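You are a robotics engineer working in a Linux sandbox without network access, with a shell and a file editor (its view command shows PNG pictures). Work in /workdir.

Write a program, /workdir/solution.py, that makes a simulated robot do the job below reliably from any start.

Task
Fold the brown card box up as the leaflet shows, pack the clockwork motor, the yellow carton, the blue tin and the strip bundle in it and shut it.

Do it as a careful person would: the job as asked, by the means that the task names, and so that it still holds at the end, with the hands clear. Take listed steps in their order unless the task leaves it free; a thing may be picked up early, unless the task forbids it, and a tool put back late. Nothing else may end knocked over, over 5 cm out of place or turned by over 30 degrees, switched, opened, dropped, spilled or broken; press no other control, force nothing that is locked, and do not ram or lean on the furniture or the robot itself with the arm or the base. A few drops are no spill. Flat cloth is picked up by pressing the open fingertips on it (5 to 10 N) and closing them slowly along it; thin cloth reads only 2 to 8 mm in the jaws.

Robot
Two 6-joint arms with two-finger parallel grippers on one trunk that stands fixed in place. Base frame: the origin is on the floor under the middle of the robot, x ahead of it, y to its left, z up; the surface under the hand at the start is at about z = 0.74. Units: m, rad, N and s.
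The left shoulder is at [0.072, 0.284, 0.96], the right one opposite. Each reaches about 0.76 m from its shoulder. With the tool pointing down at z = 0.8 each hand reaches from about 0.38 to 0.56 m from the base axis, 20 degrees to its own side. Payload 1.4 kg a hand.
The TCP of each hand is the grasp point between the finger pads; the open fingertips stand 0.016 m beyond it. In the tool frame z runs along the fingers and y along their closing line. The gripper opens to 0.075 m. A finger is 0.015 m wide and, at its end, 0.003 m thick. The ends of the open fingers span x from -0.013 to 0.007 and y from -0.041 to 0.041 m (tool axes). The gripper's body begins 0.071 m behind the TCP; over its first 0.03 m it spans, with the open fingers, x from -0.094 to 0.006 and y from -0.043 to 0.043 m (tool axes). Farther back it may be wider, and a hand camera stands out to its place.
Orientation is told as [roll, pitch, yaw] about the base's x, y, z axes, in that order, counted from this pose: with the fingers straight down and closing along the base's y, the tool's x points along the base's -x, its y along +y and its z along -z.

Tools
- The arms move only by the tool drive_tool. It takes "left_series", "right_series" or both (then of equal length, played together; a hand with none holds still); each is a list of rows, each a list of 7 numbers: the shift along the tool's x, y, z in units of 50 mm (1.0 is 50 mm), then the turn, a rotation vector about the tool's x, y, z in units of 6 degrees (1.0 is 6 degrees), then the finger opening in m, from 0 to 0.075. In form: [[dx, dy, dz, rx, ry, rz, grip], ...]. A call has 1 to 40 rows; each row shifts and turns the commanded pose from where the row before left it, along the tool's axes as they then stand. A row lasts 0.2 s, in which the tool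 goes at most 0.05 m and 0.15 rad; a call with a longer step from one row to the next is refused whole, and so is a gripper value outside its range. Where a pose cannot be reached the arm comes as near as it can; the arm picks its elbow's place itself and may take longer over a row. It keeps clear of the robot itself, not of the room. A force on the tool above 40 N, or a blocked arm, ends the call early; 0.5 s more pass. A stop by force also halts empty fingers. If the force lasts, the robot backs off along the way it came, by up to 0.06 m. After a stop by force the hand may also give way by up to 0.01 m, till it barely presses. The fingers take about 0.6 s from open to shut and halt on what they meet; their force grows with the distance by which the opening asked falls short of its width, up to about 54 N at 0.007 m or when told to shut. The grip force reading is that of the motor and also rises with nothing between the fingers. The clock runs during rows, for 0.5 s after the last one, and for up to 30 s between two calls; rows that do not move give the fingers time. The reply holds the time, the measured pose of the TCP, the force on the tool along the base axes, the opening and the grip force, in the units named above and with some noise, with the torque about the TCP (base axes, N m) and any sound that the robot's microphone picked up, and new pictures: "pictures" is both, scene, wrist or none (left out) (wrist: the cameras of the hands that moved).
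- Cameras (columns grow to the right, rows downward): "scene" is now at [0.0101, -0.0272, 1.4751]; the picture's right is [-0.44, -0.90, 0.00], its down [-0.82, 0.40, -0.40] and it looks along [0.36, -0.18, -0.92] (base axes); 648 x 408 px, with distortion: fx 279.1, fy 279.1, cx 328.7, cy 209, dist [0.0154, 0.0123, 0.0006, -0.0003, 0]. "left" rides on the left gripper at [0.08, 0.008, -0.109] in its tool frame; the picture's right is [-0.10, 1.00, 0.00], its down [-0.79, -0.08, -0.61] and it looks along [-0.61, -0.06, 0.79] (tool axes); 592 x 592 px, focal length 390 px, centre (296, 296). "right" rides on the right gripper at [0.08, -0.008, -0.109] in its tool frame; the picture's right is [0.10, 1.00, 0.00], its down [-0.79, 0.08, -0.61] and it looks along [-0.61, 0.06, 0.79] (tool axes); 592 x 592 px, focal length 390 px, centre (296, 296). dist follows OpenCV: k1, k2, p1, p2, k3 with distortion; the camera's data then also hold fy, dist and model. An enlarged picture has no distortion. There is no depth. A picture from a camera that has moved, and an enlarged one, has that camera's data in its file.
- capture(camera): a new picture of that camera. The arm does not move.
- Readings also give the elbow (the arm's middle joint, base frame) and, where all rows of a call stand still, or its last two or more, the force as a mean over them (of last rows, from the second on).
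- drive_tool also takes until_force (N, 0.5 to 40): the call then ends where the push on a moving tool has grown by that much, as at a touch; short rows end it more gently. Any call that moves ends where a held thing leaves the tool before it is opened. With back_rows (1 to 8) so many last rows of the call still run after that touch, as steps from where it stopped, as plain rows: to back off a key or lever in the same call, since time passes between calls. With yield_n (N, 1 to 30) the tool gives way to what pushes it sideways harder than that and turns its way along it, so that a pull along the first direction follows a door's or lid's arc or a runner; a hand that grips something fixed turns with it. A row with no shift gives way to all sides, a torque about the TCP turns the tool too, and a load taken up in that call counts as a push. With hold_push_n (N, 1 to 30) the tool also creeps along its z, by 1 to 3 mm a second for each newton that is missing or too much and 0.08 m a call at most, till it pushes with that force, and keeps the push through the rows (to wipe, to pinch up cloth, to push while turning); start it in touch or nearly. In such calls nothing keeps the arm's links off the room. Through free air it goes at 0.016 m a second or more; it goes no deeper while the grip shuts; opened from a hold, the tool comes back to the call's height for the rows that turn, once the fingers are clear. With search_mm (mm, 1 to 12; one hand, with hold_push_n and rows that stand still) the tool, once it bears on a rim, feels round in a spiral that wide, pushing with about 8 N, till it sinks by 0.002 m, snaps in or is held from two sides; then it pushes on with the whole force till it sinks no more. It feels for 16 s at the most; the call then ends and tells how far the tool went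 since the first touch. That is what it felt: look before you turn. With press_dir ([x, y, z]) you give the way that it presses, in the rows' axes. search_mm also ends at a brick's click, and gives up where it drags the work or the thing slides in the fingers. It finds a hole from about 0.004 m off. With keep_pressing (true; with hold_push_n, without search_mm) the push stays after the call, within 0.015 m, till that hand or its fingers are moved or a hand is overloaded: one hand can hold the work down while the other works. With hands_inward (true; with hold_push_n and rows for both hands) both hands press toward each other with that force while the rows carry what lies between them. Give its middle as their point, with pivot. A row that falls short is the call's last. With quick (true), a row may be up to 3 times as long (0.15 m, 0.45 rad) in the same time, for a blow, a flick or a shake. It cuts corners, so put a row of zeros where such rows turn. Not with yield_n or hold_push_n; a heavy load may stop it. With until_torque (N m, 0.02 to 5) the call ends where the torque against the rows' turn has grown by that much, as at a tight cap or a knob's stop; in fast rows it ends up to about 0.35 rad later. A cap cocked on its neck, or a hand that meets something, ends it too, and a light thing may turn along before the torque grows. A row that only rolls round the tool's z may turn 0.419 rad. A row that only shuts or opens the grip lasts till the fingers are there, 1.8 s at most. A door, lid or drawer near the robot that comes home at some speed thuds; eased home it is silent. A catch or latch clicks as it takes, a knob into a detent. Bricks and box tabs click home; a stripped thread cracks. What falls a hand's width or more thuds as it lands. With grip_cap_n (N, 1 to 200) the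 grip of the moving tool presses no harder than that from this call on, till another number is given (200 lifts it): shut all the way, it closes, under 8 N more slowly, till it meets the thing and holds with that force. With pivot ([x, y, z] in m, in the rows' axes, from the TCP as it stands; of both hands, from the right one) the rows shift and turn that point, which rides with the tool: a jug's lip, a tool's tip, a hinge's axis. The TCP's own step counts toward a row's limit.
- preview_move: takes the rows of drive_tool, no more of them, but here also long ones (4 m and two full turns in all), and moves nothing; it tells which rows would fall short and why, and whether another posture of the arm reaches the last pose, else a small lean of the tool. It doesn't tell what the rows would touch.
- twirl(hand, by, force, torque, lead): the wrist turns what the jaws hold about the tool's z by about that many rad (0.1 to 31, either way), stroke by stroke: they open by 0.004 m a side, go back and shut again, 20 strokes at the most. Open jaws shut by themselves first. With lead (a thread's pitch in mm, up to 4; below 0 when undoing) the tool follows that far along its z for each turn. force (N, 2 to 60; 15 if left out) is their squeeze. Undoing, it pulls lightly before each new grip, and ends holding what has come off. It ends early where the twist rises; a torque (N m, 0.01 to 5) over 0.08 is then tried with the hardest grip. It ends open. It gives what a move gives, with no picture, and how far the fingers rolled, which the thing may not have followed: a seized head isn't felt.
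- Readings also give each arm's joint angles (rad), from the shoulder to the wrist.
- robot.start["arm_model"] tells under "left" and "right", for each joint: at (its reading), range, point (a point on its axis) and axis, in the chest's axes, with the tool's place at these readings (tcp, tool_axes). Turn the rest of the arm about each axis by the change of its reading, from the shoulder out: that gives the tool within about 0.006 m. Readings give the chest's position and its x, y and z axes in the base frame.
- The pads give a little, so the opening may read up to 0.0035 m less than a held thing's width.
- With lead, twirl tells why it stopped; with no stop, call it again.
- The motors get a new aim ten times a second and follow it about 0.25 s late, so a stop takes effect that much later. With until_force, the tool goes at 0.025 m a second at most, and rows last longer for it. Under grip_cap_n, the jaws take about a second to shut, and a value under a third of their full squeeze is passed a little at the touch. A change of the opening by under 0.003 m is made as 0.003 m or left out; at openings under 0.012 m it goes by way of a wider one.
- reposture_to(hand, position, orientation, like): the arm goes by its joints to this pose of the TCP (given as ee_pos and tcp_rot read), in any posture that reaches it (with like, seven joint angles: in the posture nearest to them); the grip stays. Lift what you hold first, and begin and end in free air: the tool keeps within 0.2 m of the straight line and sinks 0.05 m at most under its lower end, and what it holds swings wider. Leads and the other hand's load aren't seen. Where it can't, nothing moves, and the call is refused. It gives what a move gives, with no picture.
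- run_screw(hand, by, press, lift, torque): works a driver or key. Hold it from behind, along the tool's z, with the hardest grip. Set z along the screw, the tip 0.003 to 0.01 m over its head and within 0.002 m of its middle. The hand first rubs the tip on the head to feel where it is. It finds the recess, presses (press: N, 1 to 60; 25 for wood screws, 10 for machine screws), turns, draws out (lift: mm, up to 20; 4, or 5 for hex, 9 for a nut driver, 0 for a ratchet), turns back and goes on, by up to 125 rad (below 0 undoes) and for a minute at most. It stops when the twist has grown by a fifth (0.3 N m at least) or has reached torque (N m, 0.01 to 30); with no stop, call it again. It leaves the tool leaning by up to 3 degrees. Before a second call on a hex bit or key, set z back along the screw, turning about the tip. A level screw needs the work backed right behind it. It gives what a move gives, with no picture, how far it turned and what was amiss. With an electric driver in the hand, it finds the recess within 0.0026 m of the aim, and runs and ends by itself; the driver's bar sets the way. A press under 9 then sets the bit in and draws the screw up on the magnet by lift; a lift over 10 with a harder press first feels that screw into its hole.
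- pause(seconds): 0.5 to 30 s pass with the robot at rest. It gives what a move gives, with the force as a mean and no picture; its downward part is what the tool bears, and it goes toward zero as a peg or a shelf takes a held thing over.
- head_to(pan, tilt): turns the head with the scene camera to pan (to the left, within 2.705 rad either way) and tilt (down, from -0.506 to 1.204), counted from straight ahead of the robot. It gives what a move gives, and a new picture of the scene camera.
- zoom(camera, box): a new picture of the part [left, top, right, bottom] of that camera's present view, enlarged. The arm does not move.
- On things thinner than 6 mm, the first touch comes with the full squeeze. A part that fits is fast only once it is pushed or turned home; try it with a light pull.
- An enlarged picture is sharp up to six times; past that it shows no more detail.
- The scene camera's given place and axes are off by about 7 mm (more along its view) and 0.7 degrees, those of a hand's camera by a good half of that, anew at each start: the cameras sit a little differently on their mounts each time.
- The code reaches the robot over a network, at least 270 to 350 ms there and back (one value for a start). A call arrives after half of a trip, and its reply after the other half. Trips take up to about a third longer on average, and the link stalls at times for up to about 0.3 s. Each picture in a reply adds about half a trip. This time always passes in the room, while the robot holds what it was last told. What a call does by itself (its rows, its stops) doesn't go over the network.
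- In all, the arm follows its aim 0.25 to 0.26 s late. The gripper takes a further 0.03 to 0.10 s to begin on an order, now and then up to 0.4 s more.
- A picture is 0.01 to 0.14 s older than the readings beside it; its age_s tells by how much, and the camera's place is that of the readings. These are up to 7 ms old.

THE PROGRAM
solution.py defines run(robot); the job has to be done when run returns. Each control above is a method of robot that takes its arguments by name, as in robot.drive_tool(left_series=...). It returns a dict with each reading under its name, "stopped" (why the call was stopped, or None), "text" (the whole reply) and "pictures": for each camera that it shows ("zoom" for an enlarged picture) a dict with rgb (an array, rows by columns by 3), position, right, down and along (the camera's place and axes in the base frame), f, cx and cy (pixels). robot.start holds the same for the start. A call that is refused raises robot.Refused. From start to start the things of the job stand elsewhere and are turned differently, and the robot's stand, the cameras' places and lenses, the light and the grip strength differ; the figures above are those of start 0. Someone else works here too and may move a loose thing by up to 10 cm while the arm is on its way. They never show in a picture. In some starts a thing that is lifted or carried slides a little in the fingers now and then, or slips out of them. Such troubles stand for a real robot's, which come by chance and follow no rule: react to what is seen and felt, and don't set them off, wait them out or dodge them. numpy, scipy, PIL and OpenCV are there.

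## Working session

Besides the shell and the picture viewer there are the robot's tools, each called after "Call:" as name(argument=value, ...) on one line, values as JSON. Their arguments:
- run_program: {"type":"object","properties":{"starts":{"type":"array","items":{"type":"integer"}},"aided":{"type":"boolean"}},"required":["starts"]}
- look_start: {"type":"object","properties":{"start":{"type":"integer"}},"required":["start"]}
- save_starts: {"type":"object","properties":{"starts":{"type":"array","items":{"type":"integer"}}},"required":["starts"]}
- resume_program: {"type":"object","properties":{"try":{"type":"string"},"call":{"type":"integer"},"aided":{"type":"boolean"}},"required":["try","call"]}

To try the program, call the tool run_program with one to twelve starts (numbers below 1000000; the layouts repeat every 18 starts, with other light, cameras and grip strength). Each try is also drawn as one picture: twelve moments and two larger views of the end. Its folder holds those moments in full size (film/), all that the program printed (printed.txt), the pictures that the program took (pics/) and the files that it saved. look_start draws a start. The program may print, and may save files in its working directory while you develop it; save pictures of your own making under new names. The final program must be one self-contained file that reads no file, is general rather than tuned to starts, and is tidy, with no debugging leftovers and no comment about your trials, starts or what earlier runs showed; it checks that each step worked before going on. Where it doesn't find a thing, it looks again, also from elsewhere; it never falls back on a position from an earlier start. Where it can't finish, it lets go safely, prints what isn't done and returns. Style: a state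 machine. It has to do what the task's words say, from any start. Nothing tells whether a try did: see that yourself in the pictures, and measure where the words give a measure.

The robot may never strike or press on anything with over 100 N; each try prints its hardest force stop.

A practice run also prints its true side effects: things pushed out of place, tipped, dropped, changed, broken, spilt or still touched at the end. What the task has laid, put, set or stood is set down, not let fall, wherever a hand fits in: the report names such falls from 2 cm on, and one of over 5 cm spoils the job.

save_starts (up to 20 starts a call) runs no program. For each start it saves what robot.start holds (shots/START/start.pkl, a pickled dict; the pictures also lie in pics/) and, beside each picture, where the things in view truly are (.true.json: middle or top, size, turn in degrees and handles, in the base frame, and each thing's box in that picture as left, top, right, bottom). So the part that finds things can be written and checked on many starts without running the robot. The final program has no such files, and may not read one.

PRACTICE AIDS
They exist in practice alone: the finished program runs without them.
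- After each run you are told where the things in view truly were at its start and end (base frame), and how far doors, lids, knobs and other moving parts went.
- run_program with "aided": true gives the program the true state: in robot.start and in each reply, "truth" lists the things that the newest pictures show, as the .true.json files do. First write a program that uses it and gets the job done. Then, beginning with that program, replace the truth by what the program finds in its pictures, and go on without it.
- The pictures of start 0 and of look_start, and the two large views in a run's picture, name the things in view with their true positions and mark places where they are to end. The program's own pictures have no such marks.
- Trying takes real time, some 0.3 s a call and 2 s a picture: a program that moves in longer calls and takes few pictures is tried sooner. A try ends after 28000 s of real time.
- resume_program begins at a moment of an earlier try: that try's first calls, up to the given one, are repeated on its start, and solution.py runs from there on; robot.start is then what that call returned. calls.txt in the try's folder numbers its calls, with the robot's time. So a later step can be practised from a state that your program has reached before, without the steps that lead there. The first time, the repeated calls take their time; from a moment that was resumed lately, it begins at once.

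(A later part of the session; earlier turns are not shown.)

```bash
cd /workdir && sed -n 1,400p prog/7_steps.py
```

```text
# ---------------------------------------------------------------- looking

SURVEY = ((90, 70, 0, 10, 0.23, 32), (110, 90, 30, 0, 0.3, 20), (100, 45, 20, 20, 0.33, 20), (90, 0, 25, 10, 0.3, 20),
          (120, 10, -5, 20, 0.28, 20), (30, 30, 10, 10, 0.23, 32))


def sight_of(rig, box, margin=0):
    corners = [box.at(x, y, z) for x in (-155 - margin, 155 + margin) for y in (-205 - margin, 340 + margin) for z in (0, 60)]
    view = rig.close_view(np.vstack([corners, card_points(box)]), 3)
    return Sight(view, rig.hidden(view), rig.leaflet)


def look(rig, *groups):
    """Measures the box's pose and the given creases; looks round wider if it is not where it was."""
    sight = sight_of(rig, rig.box)
    box = sight.fit(rig.box, groups)
    if sight.misfit(box) > 0.06:
        moved = sight_of(rig, rig.box, 130).search(rig.box)
        other = sight_of(rig, moved, 15)
        moved = other.fit(moved, groups)
        if other.misfit(moved) < sight.misfit(box):
            sight, box = other, moved
        if sight.misfit(box) > 0.25:
            raise Failed('the box cannot be made out')
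    rig.box = box
    return box.angles


def check_unmoved(rig):
    sight = sight_of(rig, rig.box)
    if sight.misfit(rig.box) > 0.1:
        raise Failed('the box has moved')


def looking_at(rig, hand, target, yaw, lean, pitch, distance, off_axis):
    """A pose near the one given from which the hand's camera has target this far off the fingers' direction, or None."""
    c, s = cos_sin(off_axis)
    other = links(rig, other_hand(hand), [rig.arms[other_hand(hand)].goal])

    def goal(*change):
        R = attitude(AHEAD, hand, *np.add((lean, pitch, yaw), change))
        return Goal(target - R @ ([0.08, 0, -0.125] + distance * np.array([-s, 0, c])), R, OPEN)

    def space(*change):
        return min(room(rig, hand, [goal(*change)], other, raised_card(rig.box)), goal(*change).p[2] - TABLE - 0.04)

    change = choose(space, (0, 10, -10, 20), (0, 10, -10, 20, -20, 30, -30), (0, 20, -20, 40, -40))
    return goal(*change) if space(*change) > 0.008 else None


def on_table(rig, place):
    beyond, along, _ = rig.leaflet.local(place) / 1000
    on_leaflet = beyond > 0.02 and abs(along) < LEAFLET + 0.5 * beyond
    return not on_leaflet and rig.edge - 0.02 < place[0] < 0.85 and -0.8 < place[1] < rig.wall + 0.05


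def survey(rig):
    """Finds the blank, the table, the leaflet and the things, and calibrates cameras and arms on the blank's outline."""
    first = rig.scene
    for hand in HANDS:
        park(rig, hand)
    for pan in (-0.1, -0.35, 0.15):
        rig.aim_head(pan, 1.1)
        box = find_blank(rig.scene)
        view = box and rig.close_view(blank_outline(box)[0])
        shots = [box and shot(rig, None, view, box)]
        if shots[0]:
            break
    else:
        raise Failed('the flat blank is not in view')
    rig.box = box = calibrate(rig, box, shots)
    shots = [shot(rig, None, view, box)]
    rig.leaflet = find_leaflet(rig.scene.moved(rig.scene_change), rig.hidden(rig.scene))
    for hand, arm in rig.arms.items():
        mounts = []
        for along, *pose in SURVEY:
            goal = looking_at(rig, hand, box.at(0, 70 - SIDE[hand] * along, 0), *pose)
            if goal is not None:
                travel(rig, hand, goal)
                view = rig.hand_view(hand)
                mounts.append(arm.measure_mount(view))
                shots.append(shot(rig, hand, view, box))
        arm.mount[:3] = np.mean([mount for mount in mounts if mount is not None] or [np.zeros(3)], 0)
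        park(rig, hand)
    shots = [found for found in shots if found]
    rig.box = calibrate(rig, box, shots)
    check_unmoved(rig)
    if min(sum(found[0] == hand for found in shots) for hand in HANDS) < 2:
        raise Failed('a hand camera saw too little of the blank')
    scene = rig.scene.moved(rig.scene_change)
    rig.leaflet = find_leaflet(scene, rig.hidden(scene))
    rig.edge, end = table_extent(scene)
    rig.wall = max(rig.wall, end)
    for name in SIZES:
        found = [measure_thing(view, name, partial(on_table, rig)) for view in (scene, first)]
        if any(found):
            rig.things[name] = max(filter(None, found), key=lambda sighting: sighting[1])[0]


# ---------------------------------------------------------------- holding and shifting the box

RIM = np.vstack([np.c_[EDGES[name][0][::3], np.zeros(len(EDGES[name][0][::3]))] for name in PANELS])
FINGER_ROOM = np.array([(0, -215, 0), (0, -250, 0), (0, 350, 0), (0, 385, 0), (165, 20, 0), (-165, -25, 0)])
STANCES = ((25, 15, 35, 5, 45), (0, 10, -10, 20, -20, 30), (90, 70, 110, 50, 130))


def table_edge(rig, box):
    """How far the table reaches toward the robot from the middle of the base, across the near side (mm)."""
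    return box.local(np.array([rig.edge, box.at(150, 20, 0)[1], TABLE]))[0]


def awkwardness(rig, box, things):
    """How badly a place suits the folding. A flat blank also needs room for the finger that first lifts its near edge."""
    flat = rig.box.angles['near'] < 40
    x, y, yaw = box.pose
    rim, edge = box.on('base', RIM), table_edge(rig, box)
    leaflet = 1000 * leaflet_distance(rig, rim).min()
    gaps = [1000 * things.query(points[:, :2], distance_upper_bound=0.03)[0].min() for points in (rim, box.on('base', FINGER_ROOM))]
    shortfalls = [(6, (372 if flat else 345) - 1000 * x), (2, 1000 * x - 460), (6, 6 - leaflet), (0.3 if flat else 2, 28 - leaflet),
                  (3, 100 - edge), (3 * flat, min(edge - 124, 178 - edge)), (2, 12 - gaps[0]), (0.7, 25 - gaps[1])]
    return 200 * abs(x - 0.41) + 100 * abs(y + 0.01) + 2 * abs(yaw - 180) + sum(weight * max(short, 0) for weight, short in shortfalls)


def slide(rig, target, push=8.0):
    """Draws the blank over the table with a fingertip of each hand."""
    start, tracks = rig.box, {}
    for hand, y in (('left', -45), ('right', 200)):
        way = (target.at(0, y, 0) - start.at(0, y, 0))
        pull = 0.5 * push * way / (np.linalg.norm(way) + 0.005)

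        def track(*stance):
            steps = [finger(Box(*(start.pose + t * (target.pose - start.pose))), hand, (0, y, CARD), *stance, force=(0, 0, -push))
                     for t in np.linspace(0, 1, 5)]
            return steps[:1] + [goal.but(force=goal.force + pull) for goal in steps]

        other = links(rig, 'left', tracks['left'][::5]) if tracks else None
        tracks[hand] = track(*choose(lambda *stance: room(rig, hand, track(*stance)[::5], other, raised_card(start)), *STANCES))
    for hand in HANDS:
        perform(rig, hand, [Stroke(above(tracks[hand][0], 0.09), above(tracks[hand][0], 0.02))])
    check_unmoved(rig)
    rig.move({hand: [above(track[0], 0.002), track[0]] for hand, track in tracks.items()}, pace=0.012)
    landed = {hand: lag(rig, hand) for hand in HANDS}
    rig.move(tracks, pace=0.012, rest=1)
    for _ in range(5):
        short = {hand: tracks[hand][-1].p - arm.goal.p + lag(rig, hand) - landed[hand] for hand, arm in rig.arms.items()}
        if max(map(np.linalg.norm, short.values())) < 0.004:
            break
        rig.move({hand: [arm.goal.but(shift=short[hand])] for hand, arm in rig.arms.items()}, pace=0.008, rest=1)
    rig.move({hand: [Goal(arm.p + height * Z, arm.goal.R) for height in (0.003, 0.09)] for hand, arm in rig.arms.items()}, pace=0.02)
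    rig.box = Box(*(start.pose + 0.85 * (target.pose - start.pose)), start.angles)
    for hand in HANDS:
        park(rig, hand)
    look(rig)


def place_blank(rig, slack):
    things = cKDTree(thing_points(rig.things)[:, :2])
    places = [Box(x, y, yaw) for x in np.arange(0.345, 0.475, 0.005) for y in np.arange(-0.13, 0.12, 0.02) for yaw in (175, 180, 185)]
    target = min(places, key=lambda place: awkwardness(rig, place, things))
    for count in range(6):
        if awkwardness(rig, rig.box, things) < awkwardness(rig, target, things) + slack * (1 + count / 2):
            return
        slide(rig, target)


def hold_down(rig, hand, goal):
    perform(rig, hand, [Stroke(above(goal, 0.09), above(goal, 0.015))])
    check_unmoved(rig)
    rig.move({hand: [above(goal, 0.004), goal]}, pace=0.02)


def lift_off(rig, hand):
    goal = rig.arms[hand].goal
    rig.move({hand: [above(goal, 0.005), above(goal, 0.09)]})
    park(rig, hand)


@contextmanager
def base_held(rig, strokes, ways, *shapes, brace=0.0):
    """The right hand presses the base down. Yields the settings for the left one's strokes, which take the card through the shapes."""
    def hold(x, y, *stance):
        return finger(rig.box, 'right', (x, y, CARD), *stance, force=(0, 0, -17))

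    card = raised_card(rig.box, *map(rig.box.folded, shapes))
    way, stance = arrange(rig, 'left', strokes, ways, hold, ((-15, 0, 15), (45, 60, 30), (30, 40, 20, 48), *STANCES[1:]), card)
    hold_down(rig, 'right', hold(*stance))
    if brace:
        rig.move({'right': [hold(*stance).but(force=rig.box.R @ [brace, 0, -17])]})
    yield way
    rig.box = rig.box.folded(shapes[-1])
    park(rig, 'left')
    lift_off(rig, 'right')


def work_on_base(rig, strokes, ways, *shapes, brace=0.0):
    with base_held(rig, strokes, ways, *shapes, brace=brace) as way:
        perform(rig, 'left', strokes(*way))


def on_front_wall(box, pitch=15, lean=0, z=22, grip=0.0, force=FREE):
    R = attitude(box, 'left', lean, pitch, 0)
    return Goal(box.at(10, -78.2, z) + 0.003 * R[:, 0], R, grip, box.R @ np.array(force, float))


def grasp_front_wall(rig, pitch):
    grasp = partial(on_front_wall, rig.box, pitch)
    perform(rig, 'left', [Stroke(grasp(z=110, grip=0.05), grasp(z=75, grip=0.05))])
    check_unmoved(rig)
    play(rig, 'left', [Stroke(grasp(grip=0.05)), Stroke(grasp(grip=0.014), grasp(), rest=2, grips=True)])


def release_front_wall(rig):
    goal = rig.arms['left'].goal.but(force=FREE)
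    rig.move({'left': [goal, goal.but(grip=0.035), goal.but(grip=0.035), above(goal, 0.08, grip=0.035)]}, pace=0.025)
    park(rig, 'left')


def make_room(rig, strokes, ways, shape, also=lambda box: np.inf):
    """Takes the tray by its front wall to where the hands have room for their work, unless they have it as it stands."""
    things = thing_points(rig.things)
    card = rig.box.local(np.vstack([card_points(rig.box), card_points(rig.box.folded(shape))]))

    def placed(*pose):
        box = Box(*pose, rig.box.angles)
        while leaflet_distance(rig, box.on('base', card)).min() < 0.012 and box.pose[0] > 0.3:
            box = Box(*(box.pose - (0.005, 0, 0)), box.angles)
        return box

    def toward(target, t):
        return placed(*(rig.box.pose + t * (target.pose - rig.box.pose)))

    def reach(box, *way):
        return min(room(rig, 'right', key_goals(strokes(box, *way)), avoid=things - 0.01 * Z), also(box),
                   max(room(rig, 'left', [on_front_wall(box, pitch)], avoid=things) for pitch in (5, 25)))

    def merit(x, y, yaw, *way):
        box = placed(x, y, yaw)
        swept = cKDTree(np.vstack([toward(box, t).on('base', card)[:, :2] for t in (0.5, 1)]))
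        pushed = np.isfinite(swept.query(things[:, :2], distance_upper_bound=0.012)[0]).sum()
        return min(reach(box, *way), box.origin[0] - rig.edge - 0.05, 0.025) - 0.0007 * pushed

    for _ in range(4):
        if reach(rig.box, *choose(partial(reach, rig.box), *ways)) > 0.008:
            return
        target = placed(*choose(merit, (0.43, 0.41, 0.45, 0.39, 0.37), (0.035, 0.0, 0.07, -0.035, 0.1, -0.07, 0.14, -0.1),
                                (170, 165, 160, 175, 155, 180, 150), *ways, enough=0.025)[:3])
        way = [rig.box] + [toward(target, t) for t in (0.25, 0.5, 0.75, 1)]
        pitch, = choose(lambda pitch: room(rig, 'left', [on_front_wall(box, pitch) for box in way[::2]]), (15, 25, 5, 35))
        grasp_front_wall(rig, pitch)
        rig.move({'left': [on_front_wall(box, pitch) for box in way]}, pace=0.02, spin=0.05, rest=1)
        rig.box = target
        release_front_wall(rig)
        look(rig)


def work_on_tray(rig, strokes, ways, shape):
    """The right hand does its strokes while the left one holds the tray down by its front wall."""
    def hold(pitch):
        return on_front_wall(rig.box, pitch, force=(0, 0, -16))

    make_room(rig, strokes, ways, shape)
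    way, stance = arrange(rig, 'right', partial(strokes, rig.box), ways, hold, ((15, 25, 5, 35, -5),), NOTHING)
    grasp_front_wall(rig, *stance)
    rig.move({'left': [hold(*stance)]}, rest=1)
    look(rig)
    perform(rig, 'right', strokes(rig.box, *way))
    rig.box = rig.box.folded(shape)
    park(rig, 'right')
    release_front_wall(rig)


# ---------------------------------------------------------------- folding the tray


def raise_near_side(rig):
    """Tips the blank up about its far crease, which starts that crease; then grips the near side and folds it in the air."""
    place_blank(rig, 14)
    box = rig.box
    overhangs = table_edge(rig, box) < 145

    def rim(lean, x, z, pitch=7, force=FREE, grip=0.07):
        return finger(box, 'right', (x, 20, z), lean, pitch, 90, grip, force, X)

    def lift(lean, tilt, pitch, depth, push, bears=True, grip=0.07):
        (c, s), (along, sideways) = cos_sin(tilt), cos_sin(pitch)
        force = push * np.array([-c, 0, -s]) + bears * min(1.5, 0.07 * tilt + 0.3) * np.array([-s, 0, c])
        return rim(lean, -91.5 + 238 * c - depth * sideways, 238 * s - depth * along, pitch, force, grip)

    def grasp(lean, tilt, fold, grip=0.0, up=23, force=FREE):
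        (c, s), (along, rise) = cos_sin(tilt), cos_sin(tilt + fold)
        point = (-91.5 + 183 * c + up * along, 20, 1.5 + 183 * s + up * rise)
        return finger(box, 'right', point, lean, 90 - tilt - fold, 90, grip, force)

    def tip_up(lean):
        low, drag, scoop = -8 if overhangs else -2.5, partial(lift, lean), partial(lift, lean - 3)
        return [Stroke(rim(lean, 156, 80), rim(lean, 156, 10)),
                Stroke(rim(lean, 156, 0), lands=not overhangs),
                Stroke(rim(lean, 156, low), rim(lean, 141, low), rim(lean, 145, low, force=(-6, 0, -1)), pace=0.006, skims=True),
                Stroke(*[drag(tilt, 8, 0, min(11, 7 + tilt / 6)) for tilt in (4, 9, 15, 22, 30, 36)], pace=0.015),
                Stroke(*[drag(tilt, 8, 0, 4, False) for tilt in (30, 20)], rim(lean, 150, 60, 10), rim(lean, 160, 30, 11), pace=0.022),
                Stroke(*[rim(lean, x, low + 1.5, 11, (-push, 0, 0)) for x, push in ((156, 0), (141, 0), (143, 4))], pace=0.01, skims=True),
                Stroke(*[scoop(*k) for k in ((8, 15, 5, 4), (15, 22, 8, 4), (22, 32, 14, 3), (27, 41, 22, 2), (33, 48, 29, 1), (42, 48, 32, 0),
                                             (55, 35, 32, 0))], pace=0.015),
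                Stroke(scoop(55, 35, 32, 0, grip=0.0), rest=2, grips=True)]

    def fold(lean):
        at = partial(grasp, lean)
        return [Stroke(*[at(*k, force=(0, 0, -2)) for k in ((25, 45), (8, 75), (0, 100), (0, 120), (0, 129))], pace=0.025, rest=5),
                Stroke(at(0, 110), at(0, 80), at(0, 80, 0.03), at(0, 80, 0.03, 80), pace=0.025)]

    def hold(y, *stance):
        return finger(box, 'left', (-120, y, CARD), *stance, force=(0, 0, -15))

    crease = box.at(-91.5, 0, 0)
    tipped = (card_points(box) - crease) @ turn(box.R @ Y, -52).T + crease
    way, stance = arrange(rig, 'right', tip_up, ((28, 35, 22, 42),), hold, ((0, -20, 20), STANCES[0], (10, 0, 20, 30), STANCES[2]),
                          tipped[tipped[:, 2] > TABLE + 0.05])
    hold_down(rig, 'left', hold(*stance))
    rig.move({'left': [hold(*stance).but(force=box.R @ [2, 0, -15])]})
    perform(rig, 'right', tip_up(*way))
    lean, = choose(lambda lean: room(rig, 'right', key_goals(fold(lean))), (25, 35, 45))
    rig.move({'left': [above(hold(*stance), 0.005), above(hold(*stance), 0.07).but(shift=box.R @ [0, -0.07, 0])],
              'right': [grasp(way[0], 50, 6), grasp(lean, 42, 15)]})
    park(rig, 'left')
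    play(rig, 'right', fold(lean))
    rig.box = box.folded({'near': 68, 'far': 26})
    park(rig, 'right')


def side_push(box, side, y, turns, angle, force=0.0, gap=0.0):
    return against(box.folded({side: angle}), side, (134 if side == 'near' else -134, y), attitude(box, 'left', *turns), force, gap)


def crease_side(rig, side):
    """Presses a side far past upright and keeps it there, so that it springs back to upright."""
    place_blank(rig, 40)
    box, start = rig.box, rig.box.angles[side]

    def strokes(y, lean, pitch, yaw):
        push = partial(side_push, box, side, y, (lean, pitch, yaw))

        def shove(angle, gap=0):
            (c, s), (along, sideways), (ahead, up) = cos_sin(angle), cos_sin(pitch + 7), cos_sin(min(90 - angle, 20))
            point = (-94.5 - 55.3 * c - 1.5 * s - 14 * sideways - gap, y, max(1.5 + 55.3 * s - 1.5 * c - 14 * along, 3))
            force = min(5.5, 0.2 * (angle - start)) * np.array([ahead, 0, up]) / (ahead * s + up * c)
            return finger(box, 'left', point, lean, pitch, yaw, force=force)

        if side == 'far' and start < 55:
            first, rise = shove(start, 10), [shove(angle) for angle in np.linspace(start, 90, 7)] + [push(120, 5)]
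        else:
            first, rise = push(start - 8, gap=10), [push(angle, (angle - start) / 20) for angle in np.linspace(start, 130, 4)]
        return [Stroke(above(first, 0.07), first), Stroke(*rise, pace=0.015),
                Stroke(push(135, 4), push(142, 10), push(152, 15), pace=0.012, rest=20),
                Stroke(push(135, 3), push(110), push(80, gap=10), above(push(80, gap=10), 0.06), pace=0.025)]

    pitches = (5, 10, 15, 20, 25) if side == 'far' else (15, 25, 5, -5)
    ears = {side + ' front ear': -18, side + ' back ear': -18}
    work_on_base(rig, strokes, ((-25, -40), (30, 20, 40), pitches, (90, 105, 75)), {side: 140}, ears | {side: 87}, brace=-3 * (side == 'far'))


def right_side(rig, side):
    """Brings a side upright again that the folding of its ear has pushed outward."""
    box = rig.box

    def strokes(y, *turns):
        push = partial(side_push, box, side, y, turns)
        return [Stroke(above(push(72, gap=10), 0.06), push(72, gap=10)), Stroke(push(82), push(97, 3), pace=0.012, rest=3),
                Stroke(push(85, gap=10), above(push(85, gap=10), 0.06), pace=0.025)]

    work_on_base(rig, strokes, ((-25, -40), (30, 20, 40), (15, 25, 5, -5), (90, 105, 75)), {side: 87})


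def ear_strokes(box, hand, ear, spot, start, *turns):
    """Pushes an ear round, low down so that its side stays upright, and keeps it far past square."""
    def push(angle, force=None, gap=0):
        force = np.clip(0.08 * (angle - start), 0, 1.5) if force is None else force
        return against(box.folded({ear: angle}), ear, spot, attitude(box, hand, *turns), force, gap)

    return [Stroke(above(push(start, gap=14), 0.08), push(start, gap=14)),
            Stroke(*map(push, np.linspace(start, 152, 10)), pace=0.015, rest=20, arrives=True),
            Stroke(push(120, 0.5), push(95, 0), push(78, 0, 6), above(push(78, 0, 6), 0.08), pace=0.025)]


def nudge_strokes(box, hand, side, lean, pitch, z, press):
    """With open jaws, the pad of the hind finger nudges an ear over the edge of the flat wall beside it."""
    s, end = 1 if side == 'near' else -1, -SIDE[hand]

    def at(x, y, z, push=0.0, press=0.0):
        return finger(box, hand, (s * x, end * y, z), lean, s * pitch, 90, 0.045, (-s * push, 0, -press), -s * X)

    return [Stroke(at(82, 122, 90), at(82, 122, z + 9)),
            Stroke(*[at(x, 122, z, push, press) for x, push in ((82, 0), (60, 2.5), (40, 3.5))], pace=0.012),
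            Stroke(at(8, 110, z + 5, 2), pace=0.012, rest=4), Stroke(at(45, 124, z + 9), at(45, 124, 85))]


def fold_front_ear(rig, side):
    box, ear = rig.box, side + ' front ear'
    start = box.angles[ear]

    def near(*turns):
```

```bash
cd /workdir && sed -n 400,770p prog/7_steps.py; cat prog/8_run.py
```

```text
    def near(*turns):
        over = nudge_strokes(box, 'left', side, 35, 5, 13, 0) * int(start < 25)
        return over + ear_strokes(box, 'left', ear, (102, -127), max(10, start - 15), *turns)

    if side == 'near':
        work_on_base(rig, near, ((35, 42, 28), (15, 8, 25, 0), (90, 110)), {ear: 85})
    else:
        far = partial(ear_strokes, box, 'left', ear, (-102, -127), -25 if start < 15 else start - 15)
        work_on_base(rig, far, ((45, 38, 52), (10, 20, 0), (30, 10, 50)), {ear: 85})


def raise_front_wall(rig):
    """Drags the front edge up till its creases give, scoops it, and stands the wall up."""
    box = rig.box

    def strokes(pitch):
        def at(y, z, lean, grip, force=FREE):
            return lengthwise(box, 'left', y, z, lean, pitch, grip, force)

        def rim(y, z, lean=8, force=FREE):
            return lengthwise(box, 'left', y, z, lean, pitch - 15, 0.04, force)

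        def drag(angle, lean, push, bears=True):
            c, s = cos_sin(angle)
            force = push * np.array([0, c, -s]) + bears * min(2.5, 0.15 * angle + 0.3) * np.array([0, s, c])
            return rim(-81.5 - 115 * c, 115 * s, lean, force)

        def chain(front, top, grip=0.0, push=0, depth=28):
            _, y, z = box.local(box.folded({'front': front, 'top': top, 'inner': 0}).on('inner', (0, -197 + depth, CARD / 2)))
            c, s = cos_sin(front)
            return at(y, z, 90 - front - top, grip, (0, push * s, push * c))

        return [Stroke(rim(-207, 90), rim(-207, 10)), Stroke(rim(-207, 0), lands=True),
                Stroke(rim(-207, -2), rim(-191, -2.5), rim(-195, -2.5, force=(0, 6, -1)), pace=0.006, skims=True),
                Stroke(*[drag(angle, 8 - angle / 5, min(9, 7 + angle / 8)) for angle in (4, 9, 15, 22, 32)], pace=0.01, rest=2),
                Stroke(drag(20, 4, 4, False), drag(10, 4, 1, False), rim(-210, 20), at(-215, 20, 45, 0.05), at(-210, 1, 45, 0.05), pace=0.025),
                Stroke(at(-192, 1, 45, 0.05), at(-180, 6, 48, 0.05), at(-168, 16, 48, 0.05), chain(0, 45, 0.05), chain(0, 45),
                       pace=0.01, rest=2, grips=True),
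                Stroke(*[chain(front, top, 0, push) for front, top, push in ((15, 40, 4), (35, 35, 4), (60, 30, 3), (80, 25, 2), (87, 25, 2))],
                       pace=0.015),
                Stroke(chain(70, 25), chain(55, 25, 0.04), chain(55, 25, 0.04, depth=-25), pace=0.015)]

    work_on_base(rig, strokes, ((15, 25, 35),), {'front': 90, 'top': 25}, {'front': 46, 'top': 18, 'inner': 0})


def fold_inner_wall(rig):
    """Rolls the inner wall over the ears, pinches it flat low down where that takes least force, and draws its tabs into the slots."""
    box, arm = rig.box, rig.arms['left']
    rolled = 180 if box.angles['front'] > 80 else box.angles['top'] + box.angles['inner']
    _, out, up = box.local(box.on('inner', (0, -197 if rolled < 55 else -180, 0)))

    def at(pitch, y, z, lean, grip, force=FREE):
        return lengthwise(box, 'left', y, z, lean, pitch, grip, force, Y)

    def roll(pitch):
        path = ((55, -120, 90, 20, 0.06, (0, 1, 0)), (55, -85, 95, 15, 0.06, (0, 2, 0)), (55, -58, 86, 10, 0.06, (0, 2, -1)),
                (75, -44, 70, 5, 0.06, (0, 0, -3)), (100, -42, 56, 5, 0.06, (0, -1, -4)), (180, -43, 42, 0, 0.06, (0, -2, -5)),
                (180, -48, 30, 0, 0.055, (0, -3, -5)), (999, -56, 14, 0, 0.04, (0, 0, -8 * (rolled < 180))))
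        start = ((out - 25, up + 40, 25), (out - 15, up - 14, 25)) if rolled < 55 else [(-50 if rolled == 180 else out, max(up, 60) + z, 5)
                                                                                          for z in (50, 10)]
        return [Stroke(*[at(pitch, *k, 0.06) for k in start]), *[Stroke(at(pitch, *k), pace=0.012, rest=1) for most, *k in path if rolled < most]]

    def pinch(pitch, push):
        steps = ((-62, 5, 0, 0.028, (0, 0, -push)), (-66, 4, 0, 0.021, (0, 0, -0.7 * push)), (-70, 4, 0, 0.015, (0, 0, -2)), (-76, 4, 0, 0.0))
        return [Stroke(at(pitch, *k), pace=0.012, rest=3) for k in steps]

    def inner_finger(pitch, y, z, force=FREE):
        return at(pitch, y, z, -8, 0.04, force)

    folded = {crease: 90 for crease in ('front', 'top', 'inner', 'near', 'far', 'near front ear', 'far front ear')}
    with base_held(rig, lambda pitch: roll(pitch) + [Stroke(inner_finger(pitch, -62, 14))], ((15, 25, 35),), folded) as (pitch,):
        perform(rig, 'left', roll(pitch))
        for push in (10, 16, 22):
            play(rig, 'left', pinch(pitch, push))
            if arm.opening < 0.0115:
                break
        else:
            raise Failed('the inner wall does not go flat')
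        hold, draw = rig.arms['right'].goal, partial(inner_finger, pitch)
        rig.move({'left': [at(pitch, -67, 6, 0, 0.022), draw(-62, 15), draw(-72, 13)]}, pace=0.015)
        for down in (0, 16):
            rig.move({'left': [draw(-73, 12, (0, -17, -down))], 'right': [hold.but(force=hold.force + box.R @ [0, 11, 0])]}, pace=0.012, rest=2)
        rig.move({'left': [draw(-70, 12), draw(-62, 15), draw(-62, 100)], 'right': [hold]}, pace=0.02)


def press_tabs(rig):
    """Presses on the top of the wall till its tabs are home; it bears down only once the fingers sit squarely on it."""
    def press(pitch, yaw, z, force=0):
        return finger(rig.box, 'left', (0, -75, z), 0, pitch, yaw, force=(0, 0, -force))

    way = choose(lambda *way: room(rig, 'left', [press(*way, 110), press(*way, 58, 28)]), (0, 10, 20), (90, 70, 110))
    press, late = partial(press, *way), np.zeros(3)
    perform(rig, 'left', [Stroke(press(110), press(72))])
    check_unmoved(rig)
    for _ in range(3):
        late += (press(58).p - rig.arms['left'].p) * (X + Y)
        rig.move({'left': [press(*k).but(shift=late) for k in ((68,), (58, 6))]}, pace=0.012, rest=1)
        _, aside, sunk = (press(58).p - rig.arms['left'].p) @ rig.box.R * 1000
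        if -2.5 < aside < 5 and sunk < 8:
            break
    else:
        raise Failed('the fingers do not come to sit on the wall')
    rig.move({'left': [press(58, 28).but(shift=late)]}, pace=0.01, rest=4)
    rig.move({'left': [press(60), press(85)]})
    park(rig, 'left')
    if rig.clicks == 0:
        raise Failed('the tabs have not clicked into their slots', 'fold the inner wall')


def fold_back_ear(rig, side):
    """The front finger keeps the back wall flat while the hind one nudges the ear over it; then the ear is pushed round."""
    ear = side + ' back ear'
    start = rig.box.angles[ear]

    def strokes(box, slant, *turns):
        over = nudge_strokes(box, 'right', side, slant, -11, CARD, 3.5) * int(start < 25)
        return over + ear_strokes(box, 'right', ear, (106 if side == 'near' else -106, 125), max(5, start - 15), *turns)

    work_on_tray(rig, strokes, ((36, 28, 44), (36, 28, 44), (10, 20, 0), (90, 120, 60, 30, 0)), {ear: 92})


def on_flap(box, slant, back, lid, flap, grip=0.0, depth=18, push=0.0):
    c, s = cos_sin(back + lid)
    return clamp(box.folded({'back': back, 'lid': lid, 'flap': flap}), 'flap', (0, 336 - depth), 1, slant, grip, (0, push * c, push * s))


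def raise_back_wall(rig):
    """Drags the lid's end up till the creases give, scoops it, and creases the back wall and the lid by it."""
    def strokes(box, pitch):
        def at(y, z, lean):
            return lengthwise(box, 'right', y, z, lean, pitch, 0.05)

        def rim(y, z, force=FREE):
            return lengthwise(box, 'right', y, z, 8, pitch - 15, 0.04, force)

        def drag(angle, push, bears=True):
            c, s = cos_sin(angle)
            return rim(81.5 + 252 * c, 252 * s, push * np.array([0, -c, -s]) + bears * min(1.5, 0.1 * angle + 0.3) * np.array([0, -s, c]))

        chain = partial(on_flap, box, -pitch, depth=28)
        return [Stroke(rim(346, 90), rim(346, 10)), Stroke(rim(346, 0), lands=True),
                Stroke(rim(346, -2), rim(330, -2.5), rim(334, -2.5, (0, -4, -1)), pace=0.006, skims=True),
                Stroke(*[drag(angle, min(7, 5 + angle / 10)) for angle in (4, 9, 15, 22, 30, 38)], pace=0.012, rest=4),
                Stroke(drag(25, 3, False), drag(15, 1, False), rim(355, 60), at(355, 20, 45), at(350, 1, 45), pace=0.025),
                Stroke(at(332, 1, 45), at(320, 8, 48), at(308, 25, 50), at(290, 70, 52), chain(25, 12, 0, 0.05), chain(25, 12, 0),
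                       pace=0.015, rest=2, grips=True),
                Stroke(chain(40, 8, 0, push=2), chain(55, 4, 0, push=3), chain(70, 0, 0, push=3), chain(88, -4, -12, push=2), pace=0.02, rest=15),
                Stroke(chain(65, 20, 0), chain(45, 45, 0), chain(25, 65, 0), pace=0.02, rest=15),
                Stroke(chain(32, 45, 0), chain(32, 32, 0, 0.05), chain(32, 32, 0, 0.05, depth=-25), pace=0.025)]

    work_on_tray(rig, strokes, ((15, 25, 35),), {'back': 28, 'lid': 27})


# ---------------------------------------------------------------- folding the lid

LID_WAYS = ((12, 22, 2, 32, -8), (0, 25, 50))


def wing_strokes(side, box, slant, twist, end_slope):
    """Grips a wing from the lid's end and rolls the hand about its crease."""
    s, wing, slope = 1 if side == 'near' else -1, side + ' wing', box.angles['back'] + box.angles['lid']
    start = box.angles[wing] * (box.angles[wing] > 25)

    def grasp(angle, depth=19, grip=0.0, rise=None):
        rise = (end_slope - slope) * (angle - start) / (150 - start) if rise is None else rise
        return clamp(box.folded({wing: angle, 'back': box.angles['back'] + rise}), wing, (s * 114, 272 - depth), -s, -s * slant, grip)

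    first = max(start, twist)
    return [Stroke(*[grasp(start, depth, 0.06).but(R=grasp(first).R) for depth in (-35, 19)], pace=0.02),
            Stroke(grasp(first), rest=2, grips=True), Stroke(*map(grasp, np.linspace(first, 150, 7)[1:]), pace=0.02, rest=20),
            Stroke(grasp(120), grasp(95), grasp(92, 19, 0.04, 0), grasp(92, -30, 0.04, 0), pace=0.02)]


def flap_strokes(box, slant):
    """Folds the flap only so far that it springs back short of square: its push on the front wall keeps the lid shut."""
    chain, now = partial(on_flap, box, slant), [box.angles[crease] for crease in ('back', 'lid', 'flap')]
    return [Stroke(chain(*now, 0.06, -30), chain(*now, 0.06), pace=0.02), Stroke(chain(*now), rest=2, grips=True),
            Stroke(*[chain(*k) for k in ((20, 20, 30), (14, 12, 65), (8, 5, 100), (2, 0, 135)) if k[2] > now[2]], pace=0.02, rest=18),
            Stroke(chain(4, 4, 100), chain(8, 8, 80), chain(8, 8, 78, 0.05), chain(8, 8, 78, 0.05, -40), pace=0.02)]


def lid_push(box, pitch, yaw, back, lid, along, lean, force=0.0):
    return against(box.folded({'back': back, 'lid': lid}), 'lid', (0, 136.7 + along), attitude(box, 'right', lean, pitch, yaw), force)


def lid_strokes(box, pitch, yaw):
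    """Gets under the lid and pushes it over till its flap hangs above the front wall."""
    under = [finger(box, 'right', (0, y, z), 50, pitch, yaw) for y, z in ((335, 120), (320, 8), (275, 8))]
    rise = ((20, 10, 115, 50), (40, 10, 110, 50), (62, 10, 90, 50), (80, 10, 70, 45, 1), (90, 12, 60, 40, 1.5), (90, 30, 70, 38, 1.5))
    return [Stroke(*under[:2]), Stroke(under[2], *[lid_push(box, pitch, yaw, *k) for k in rise], pace=0.02),
            *[Stroke(lid_push(box, pitch, yaw, *k), pace=0.015, rest=1) for k in ((90, 48, 85, 32, 2.5), (90, 62, 95, 25, 3))]]


def fold_wing(rig, side):
    work_on_tray(rig, partial(wing_strokes, side), ((8, 14), (0, 15, 30), (55, 70, 40)), {side + ' wing': 85})


def fold_flap(rig):
    work_on_tray(rig, flap_strokes, ((-15, -25, -5, -35),), {'back': 4, 'lid': 8, 'flap': 76})


def place_tray(rig):
    """Puts the empty tray where both hands can reach into it and can shut it."""
    def others(box):
        into = [room(rig, hand, [finger(box, hand, (-45, 45 * SIDE[hand], 70), 20, 15, 45)]) for hand in HANDS]
        return min(*into, room(rig, 'left', [finger(box, 'left', (0, y, z), 45, 12, 0) for y, z in ((-102, 3), (-108, 104))]))

    make_room(rig, lid_strokes, LID_WAYS, {}, others)


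def shut_lid(rig):
    """The right hand pushes the lid over; the left one backs the tray up, then tucks the flap in behind the front wall."""
    box = rig.box

    def left(pitch, y, z, force=FREE, lean=45):
        return finger(box, 'left', (0, y, z), lean, pitch, 0, force=force)

    way, stance = arrange(rig, 'right', partial(lid_strokes, box), LID_WAYS,
                          lambda pitch: left(pitch, -95, 0, (0, 0, -12)), ((12, 22, 2, 32),), NOTHING)
    left, push = partial(left, *stance), partial(lid_push, box, *way, 90)
    perform(rig, 'left', [Stroke(left(-102, 90), left(-102, 12))])
    check_unmoved(rig)
    late = lag(rig, 'left')
    rig.move({'left': [left(-86, 6).but(shift=late), left(-86, 0, (0, 0, -12)).but(shift=late)]}, pace=0.015)
    perform(rig, 'right', lid_strokes(box, *way))
    rig.move({'left': [left(-88, 4), left(-105, 30), left(-105, 68), left(-108, 104), left(-90, 103)]}, pace=0.02)
    late = lag(rig, 'left')
    for deeper in (0, 5, 10):
        def tuck(y, z):
            return left(y + deeper, z, (0, 1.5, 0)).but(shift=late)

        rig.move({'left': [tuck(-76, 95), tuck(-63, 88)], 'right': [push(62, 95, 25, 3)]}, pace=0.01, rest=1)
        for lid, y, z in ((71, -64, 76), (79, -70, 68)):
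            rig.move({'left': [tuck(y, z)], 'right': [push(lid, 95, 22, 3.5)]}, pace=0.01, rest=1)
        if rig.arms['right'].p[2] < rig.arms['right'].goal.p[2] + 0.001:
            break
    else:
        raise Failed('the flap does not go in')
    rig.move({'left': [left(-90, 80), left(-170, 130, lean=20)], 'right': [push(81, 95, 22, 3.5), push(90, 95, 22, 6)]}, pace=0.015, rest=20)
    rig.box = box.folded({'back': 90, 'lid': 90, 'flap': 88})
    lift_off(rig, 'right')
    park(rig, 'left')
    rig.robot.pause(seconds=4)


# ---------------------------------------------------------------- packing

SQUEEZE = {'clockwork motor': 20, 'yellow carton': 9, 'blue tin': 14, 'strip bundle': 12}
CORNERS = ((-1, 1), (-1, -1), (1, 1), (1, -1))


def in_tray(rig, thing):
    return bool((np.abs(rig.box.local(thing.origin)[:2]) < (85, 75)).all())


def head_sighting(rig, name):
    found = spot_thing(rig.wide_view(), name, partial(on_table, rig))
    view = found and rig.close_view([found[0] + (x, y, 0) for x in (-0.08, 0.08) for y in (-0.08, 0.08)])
    return found and measure_thing(view, name, partial(on_table, rig))


def find_thing(rig, name):
    """Looks for a thing with the head camera, then again with each arm elsewhere, then with the hands' cameras."""
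    found = head_sighting(rig, name)
    for hand in HANDS:
        if not found:
            travel(rig, hand, Goal((0.33, 0.06 * SIDE[hand], 1.03), attitude(AHEAD, hand, 0, 15, 0), OPEN))
            found = head_sighting(rig, name)
            park(rig, hand)
    for hand in HANDS:
        for x, y in ((0.3, 0.45), (0.3, 0.2), (0.45, 0.1), (0.6, 0.2), (0.55, 0.5)):
            goal = not found and looking_at(rig, hand, np.array([x, SIDE[hand] * y, TABLE]), 20, 10, 0, 0.38, 42)
            if goal:
                travel(rig, hand, goal)
                found = measure_thing(rig.arms[hand].true_view(rig.hand_view(hand)), name, partial(on_table, rig))
        park(rig, hand)
    if not found:
        raise Failed(f'the {name} is not to be seen')
    rig.things[name] = found[0]
    return found[0]


def grasp_of(name, thing, spin, pitch, lean, floor=0.0):
    """A goal for the jaws round a thing, opened 5 mm a side."""
    length, width, height = SIZES[name]
    R = thing.R @ turn(Z, spin) @ turn(Y, pitch) @ turn(X, lean) @ DOWN
    tip = 4 + 7 * abs(cos_sin(pitch)[1])
    p = thing.at(0, 0, floor + height / 2) + R[:, 2] * (height / 2 - tip) / 1000 / -R[2, 2] + 0.003 * R[:, 0]
    return Goal(p, R, min(((length if spin % 180 == 90 else width) + 10) / 1000, OPEN))


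def widened(goal):
    return goal.but(grip=min(goal.grip + 0.022, OPEN))


def places_in_tray(rig, name):
    """Poses for a thing in the free corners of the tray, clear of where the wings and the flap come down."""
    taken = {tuple(np.sign(rig.box.local(thing.origin)[:2] - (0, 4))) for other, thing in rig.things.items() if other != name and in_tray(rig, thing)}
    for corner in [corner for corner in CORNERS if corner not in taken]:
        for yaw in range(0, 360, 15):
            half = np.abs(corners_of(name) @ turn(Z, yaw).T).max(0)[:2]
            if (half < (42, 37)).all():
                x, y = corner * np.minimum(half + 10, (78, 68) - half) + (0, 4)
                yield Box(*rig.box.at(x, y, 0)[:2], rig.box.pose[2] + yaw)


def plan_packing(rig, hand, name, thing):
    """A way to hold the thing and a place for it in the tray, such that the arm has room at both."""
    length, width, _ = SIZES[name]
    avoid = np.vstack([raised_card(rig.box), thing_points({other: pose for other, pose in rig.things.items() if other != name})])
    spins = range(0, 360, 30) if length == width else (0, 180, 90, 270)[:2 + 2 * (length < 66)]

    def space(goal, enough):
        return min(room(rig, hand, [goal, above(goal, 0.08)], avoid=avoid), enough) - enough

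    holds = [(spin, pitch, lean) for spin in spins for pitch in range(-48, 49, 8) for lean in (0, 8, -8)]
    merits = {hold: space(widened(grasp_of(name, thing, *hold)), 0.012) - 1e-4 * abs(hold[1]) - 4e-4 * abs(hold[2])
              - 0.006 * (length != width and hold[0] % 180 == 90) for hold in holds}
    places, best = list(places_in_tray(rig, name)), (-np.inf,)
    for hold in sorted(holds, key=merits.get, reverse=True)[:14]:
        if merits[hold] > best[0] + 0.001:
            merit, place = max(((space(grasp_of(name, place, *hold, CARD), 0.01), place) for place in places), key=lambda pair: pair[0])
            best = max(best, (merits[hold] + merit, hold, place), key=lambda plan: plan[0])
    return best[1:]


def set_down(rig, hand, goal):
    """Lowers what the hand holds till it stands, and only then opens."""
    shut = goal.but(grip=0.0)
    travel(rig, hand, above(shut, 0.085), load=0.035)
    rig.move({hand: [above(shut, 0.012)]}, pace=0.02, carrying=True)
    rig.move({hand: [shut.but(shift=-0.002 * Z, force=-Z)]}, pace=0.008, rest=1, carrying=True)
    if rig.arms[hand].p[2] > goal.p[2] + 0.03:
        rig.move({hand: [above(shut, 0.085)]}, carrying=True)
        raise Failed('the thing has met something on its way down')
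    rig.move({hand: [goal]}, rest=3, grip_cap_n=200)
    rig.move({hand: [above(goal, 0.09)]}, pace=0.025)


def pack(rig, name):
    thing, arm = rig.things[name], rig.arms['left' if rig.things[name].origin[1] > -0.03 else 'right']
    hand = arm.hand
    for _ in range(4):
        hold, place = plan_packing(rig, hand, name, thing)
        travel(rig, hand, above(widened(grasp_of(name, thing, *hold)), 0.07), rest=1)
        found = measure_thing(arm.true_view(rig.hand_view(hand)), name, lambda spot: np.linalg.norm(spot - thing.origin) < 0.15)
        if found is None:
            raise Failed(f'the {name} is no longer there')
        turned = ((found[0].pose[2] - thing.pose[2] + 90) % 180 - 90) * (SIZES[name][0] != SIZES[name][1])
        settled = np.linalg.norm(found[0].origin - thing.origin) < 0.015 and abs(turned) < 12
        rig.things[name] = thing = Box(*found[0].pose[:2], thing.pose[2] + turned)
        if settled:
            break
    take = grasp_of(name, thing, *hold)
    rig.move({hand: [above(widened(take), 0.035), widened(take)]}, pace=0.015, rest=1)
    if arm.p[2] > take.p[2] + 0.011:
        raise Failed(f'a finger has landed on the {name}')
    rig.move({hand: [take.but(grip=0.0)]}, rest=6, grip_cap_n=SQUEEZE[name])
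    try:
        rig.move({hand: [above(take, 0.07, grip=0.0)]}, pace=0.02, carrying=True)
        if arm.opening < 0.005:
            raise Failed(f'the jaws did not get the {name}')
        set_down(rig, hand, grasp_of(name, place, *hold, CARD))
    except Failed:
        rig.move({hand: [arm.goal.but(grip=0.0)]}, rest=3)
        if arm.opening > 0.005:
            set_down(rig, hand, take)
        raise
    park(rig, hand)


# ---------------------------------------------------------------- the state machine

State = namedtuple('State', 'reached act then')
MOST_TRIES = 5
SIDE_RANGE, EAR_RANGE, LID_RANGES = (60, 98), (-30, 120), {'back': (0, 92), 'lid': (-6, 92)}


def folded_to(crease, least, *groups):
    """A check that a crease stands at this angle or more. It asks a little less after each completed try."""
    return lambda rig, tries: look(rig, *groups)[crease] >= least - 4 * max(tries - 1, 0)


def done_once(rig, tries):
    if rig.box is not None:
        look(rig)
    return tries > 0


def inner_wall_is_down(rig, tries):
    angles = look(rig, {'front': (0, 92), 'top': (0, 95)}, {'inner': (-5, 105)})
    return tries > 0 and angles['front'] > 80


def is_packed(name, rig, tries):
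    look(rig, LID_RANGES)
    return in_tray(rig, find_thing(rig, name))


def is_shut(rig, tries):
    angles = look(rig, LID_RANGES)
    return angles['back'] > 82 and angles['back'] + angles['lid'] > 174


def make_states():
    sides = ({'near': (0, 98)}, {'far': (0, 98)})
    steps = [('survey', done_once, survey),
             ('raise the near side', folded_to('near', 45, *sides), raise_near_side)]
    steps += [(f'crease the {side} side', folded_to(side, 79, *sides), partial(crease_side, side=side)) for side in ('far', 'near')]
    for side in ('near', 'far'):
        ear = side + ' front ear'
        steps += [('fold the ' + ear, folded_to(ear, 72, {side: SIDE_RANGE, ear: EAR_RANGE}), partial(fold_front_ear, side=side))]
    steps += [(f'right the {side} side', done_once, partial(right_side, side=side)) for side in ('far', 'near')]
    steps += [('raise the front wall', folded_to('front', 30, {'front': (0, 92), 'top': (0, 60)}), raise_front_wall),
              ('fold the inner wall', inner_wall_is_down, fold_inner_wall), ('press the tabs home', done_once, press_tabs)]
    for side in ('near', 'far'):
        ear = side + ' back ear'
        steps += [('fold the ' + ear, folded_to(ear, 74, {ear: EAR_RANGE}), partial(fold_back_ear, side=side))]
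    steps += [('raise the back wall', folded_to('lid', 14, LID_RANGES), raise_back_wall)]
    for side in ('near', 'far'):
        wing = side + ' wing'
        steps += [('fold the ' + wing, folded_to(wing, 70, LID_RANGES, {wing: (-10, 110)}), partial(fold_wing, side=side))]
    steps += [('fold the flap', folded_to('flap', 55, LID_RANGES, {'flap': (-20, 110)}), fold_flap),
              ('place the tray', done_once, place_tray)]
    steps += [('pack the ' + name, partial(is_packed, name), partial(pack, name=name)) for name in SIZES]
    steps += [('shut the lid', is_shut, shut_lid)]
    following = [step[0] for step in steps[1:]] + [None]
    return {name: State(reached, act, then) for (name, reached, act), then in zip(steps, following)}


STATES = make_states()


def work(rig, name):
    """Each state looks whether its aim is reached: if so the next one follows, if not it acts and looks again."""
    begun, completed = Counter(), Counter()
    while name is not None:
        state = STATES[name]
        try:
            if state.reached(rig, completed[name]):
                name = state.then
            elif begun[name] >= MOST_TRIES:
                break
            else:
                state.act(rig)
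                begun[name] += 1
                completed[name] += 1
        except (Failed, rig.robot.Refused) as trouble:
            print(f'{name}: {trouble}')
            let_go(rig)
            begun[name] += 1
            if begun[name] > MOST_TRIES:
                break
            if getattr(trouble, 'redo', None):
                name = trouble.redo
                completed[name] = 0
    if name is None:
        print('The box is folded, packed and shut.')
    else:
        names = list(STATES)
        print('Not done: ' + ', '.join(names[names.index(name):]) + '.')


def run(robot):
    work(Rig(robot), 'survey')
```

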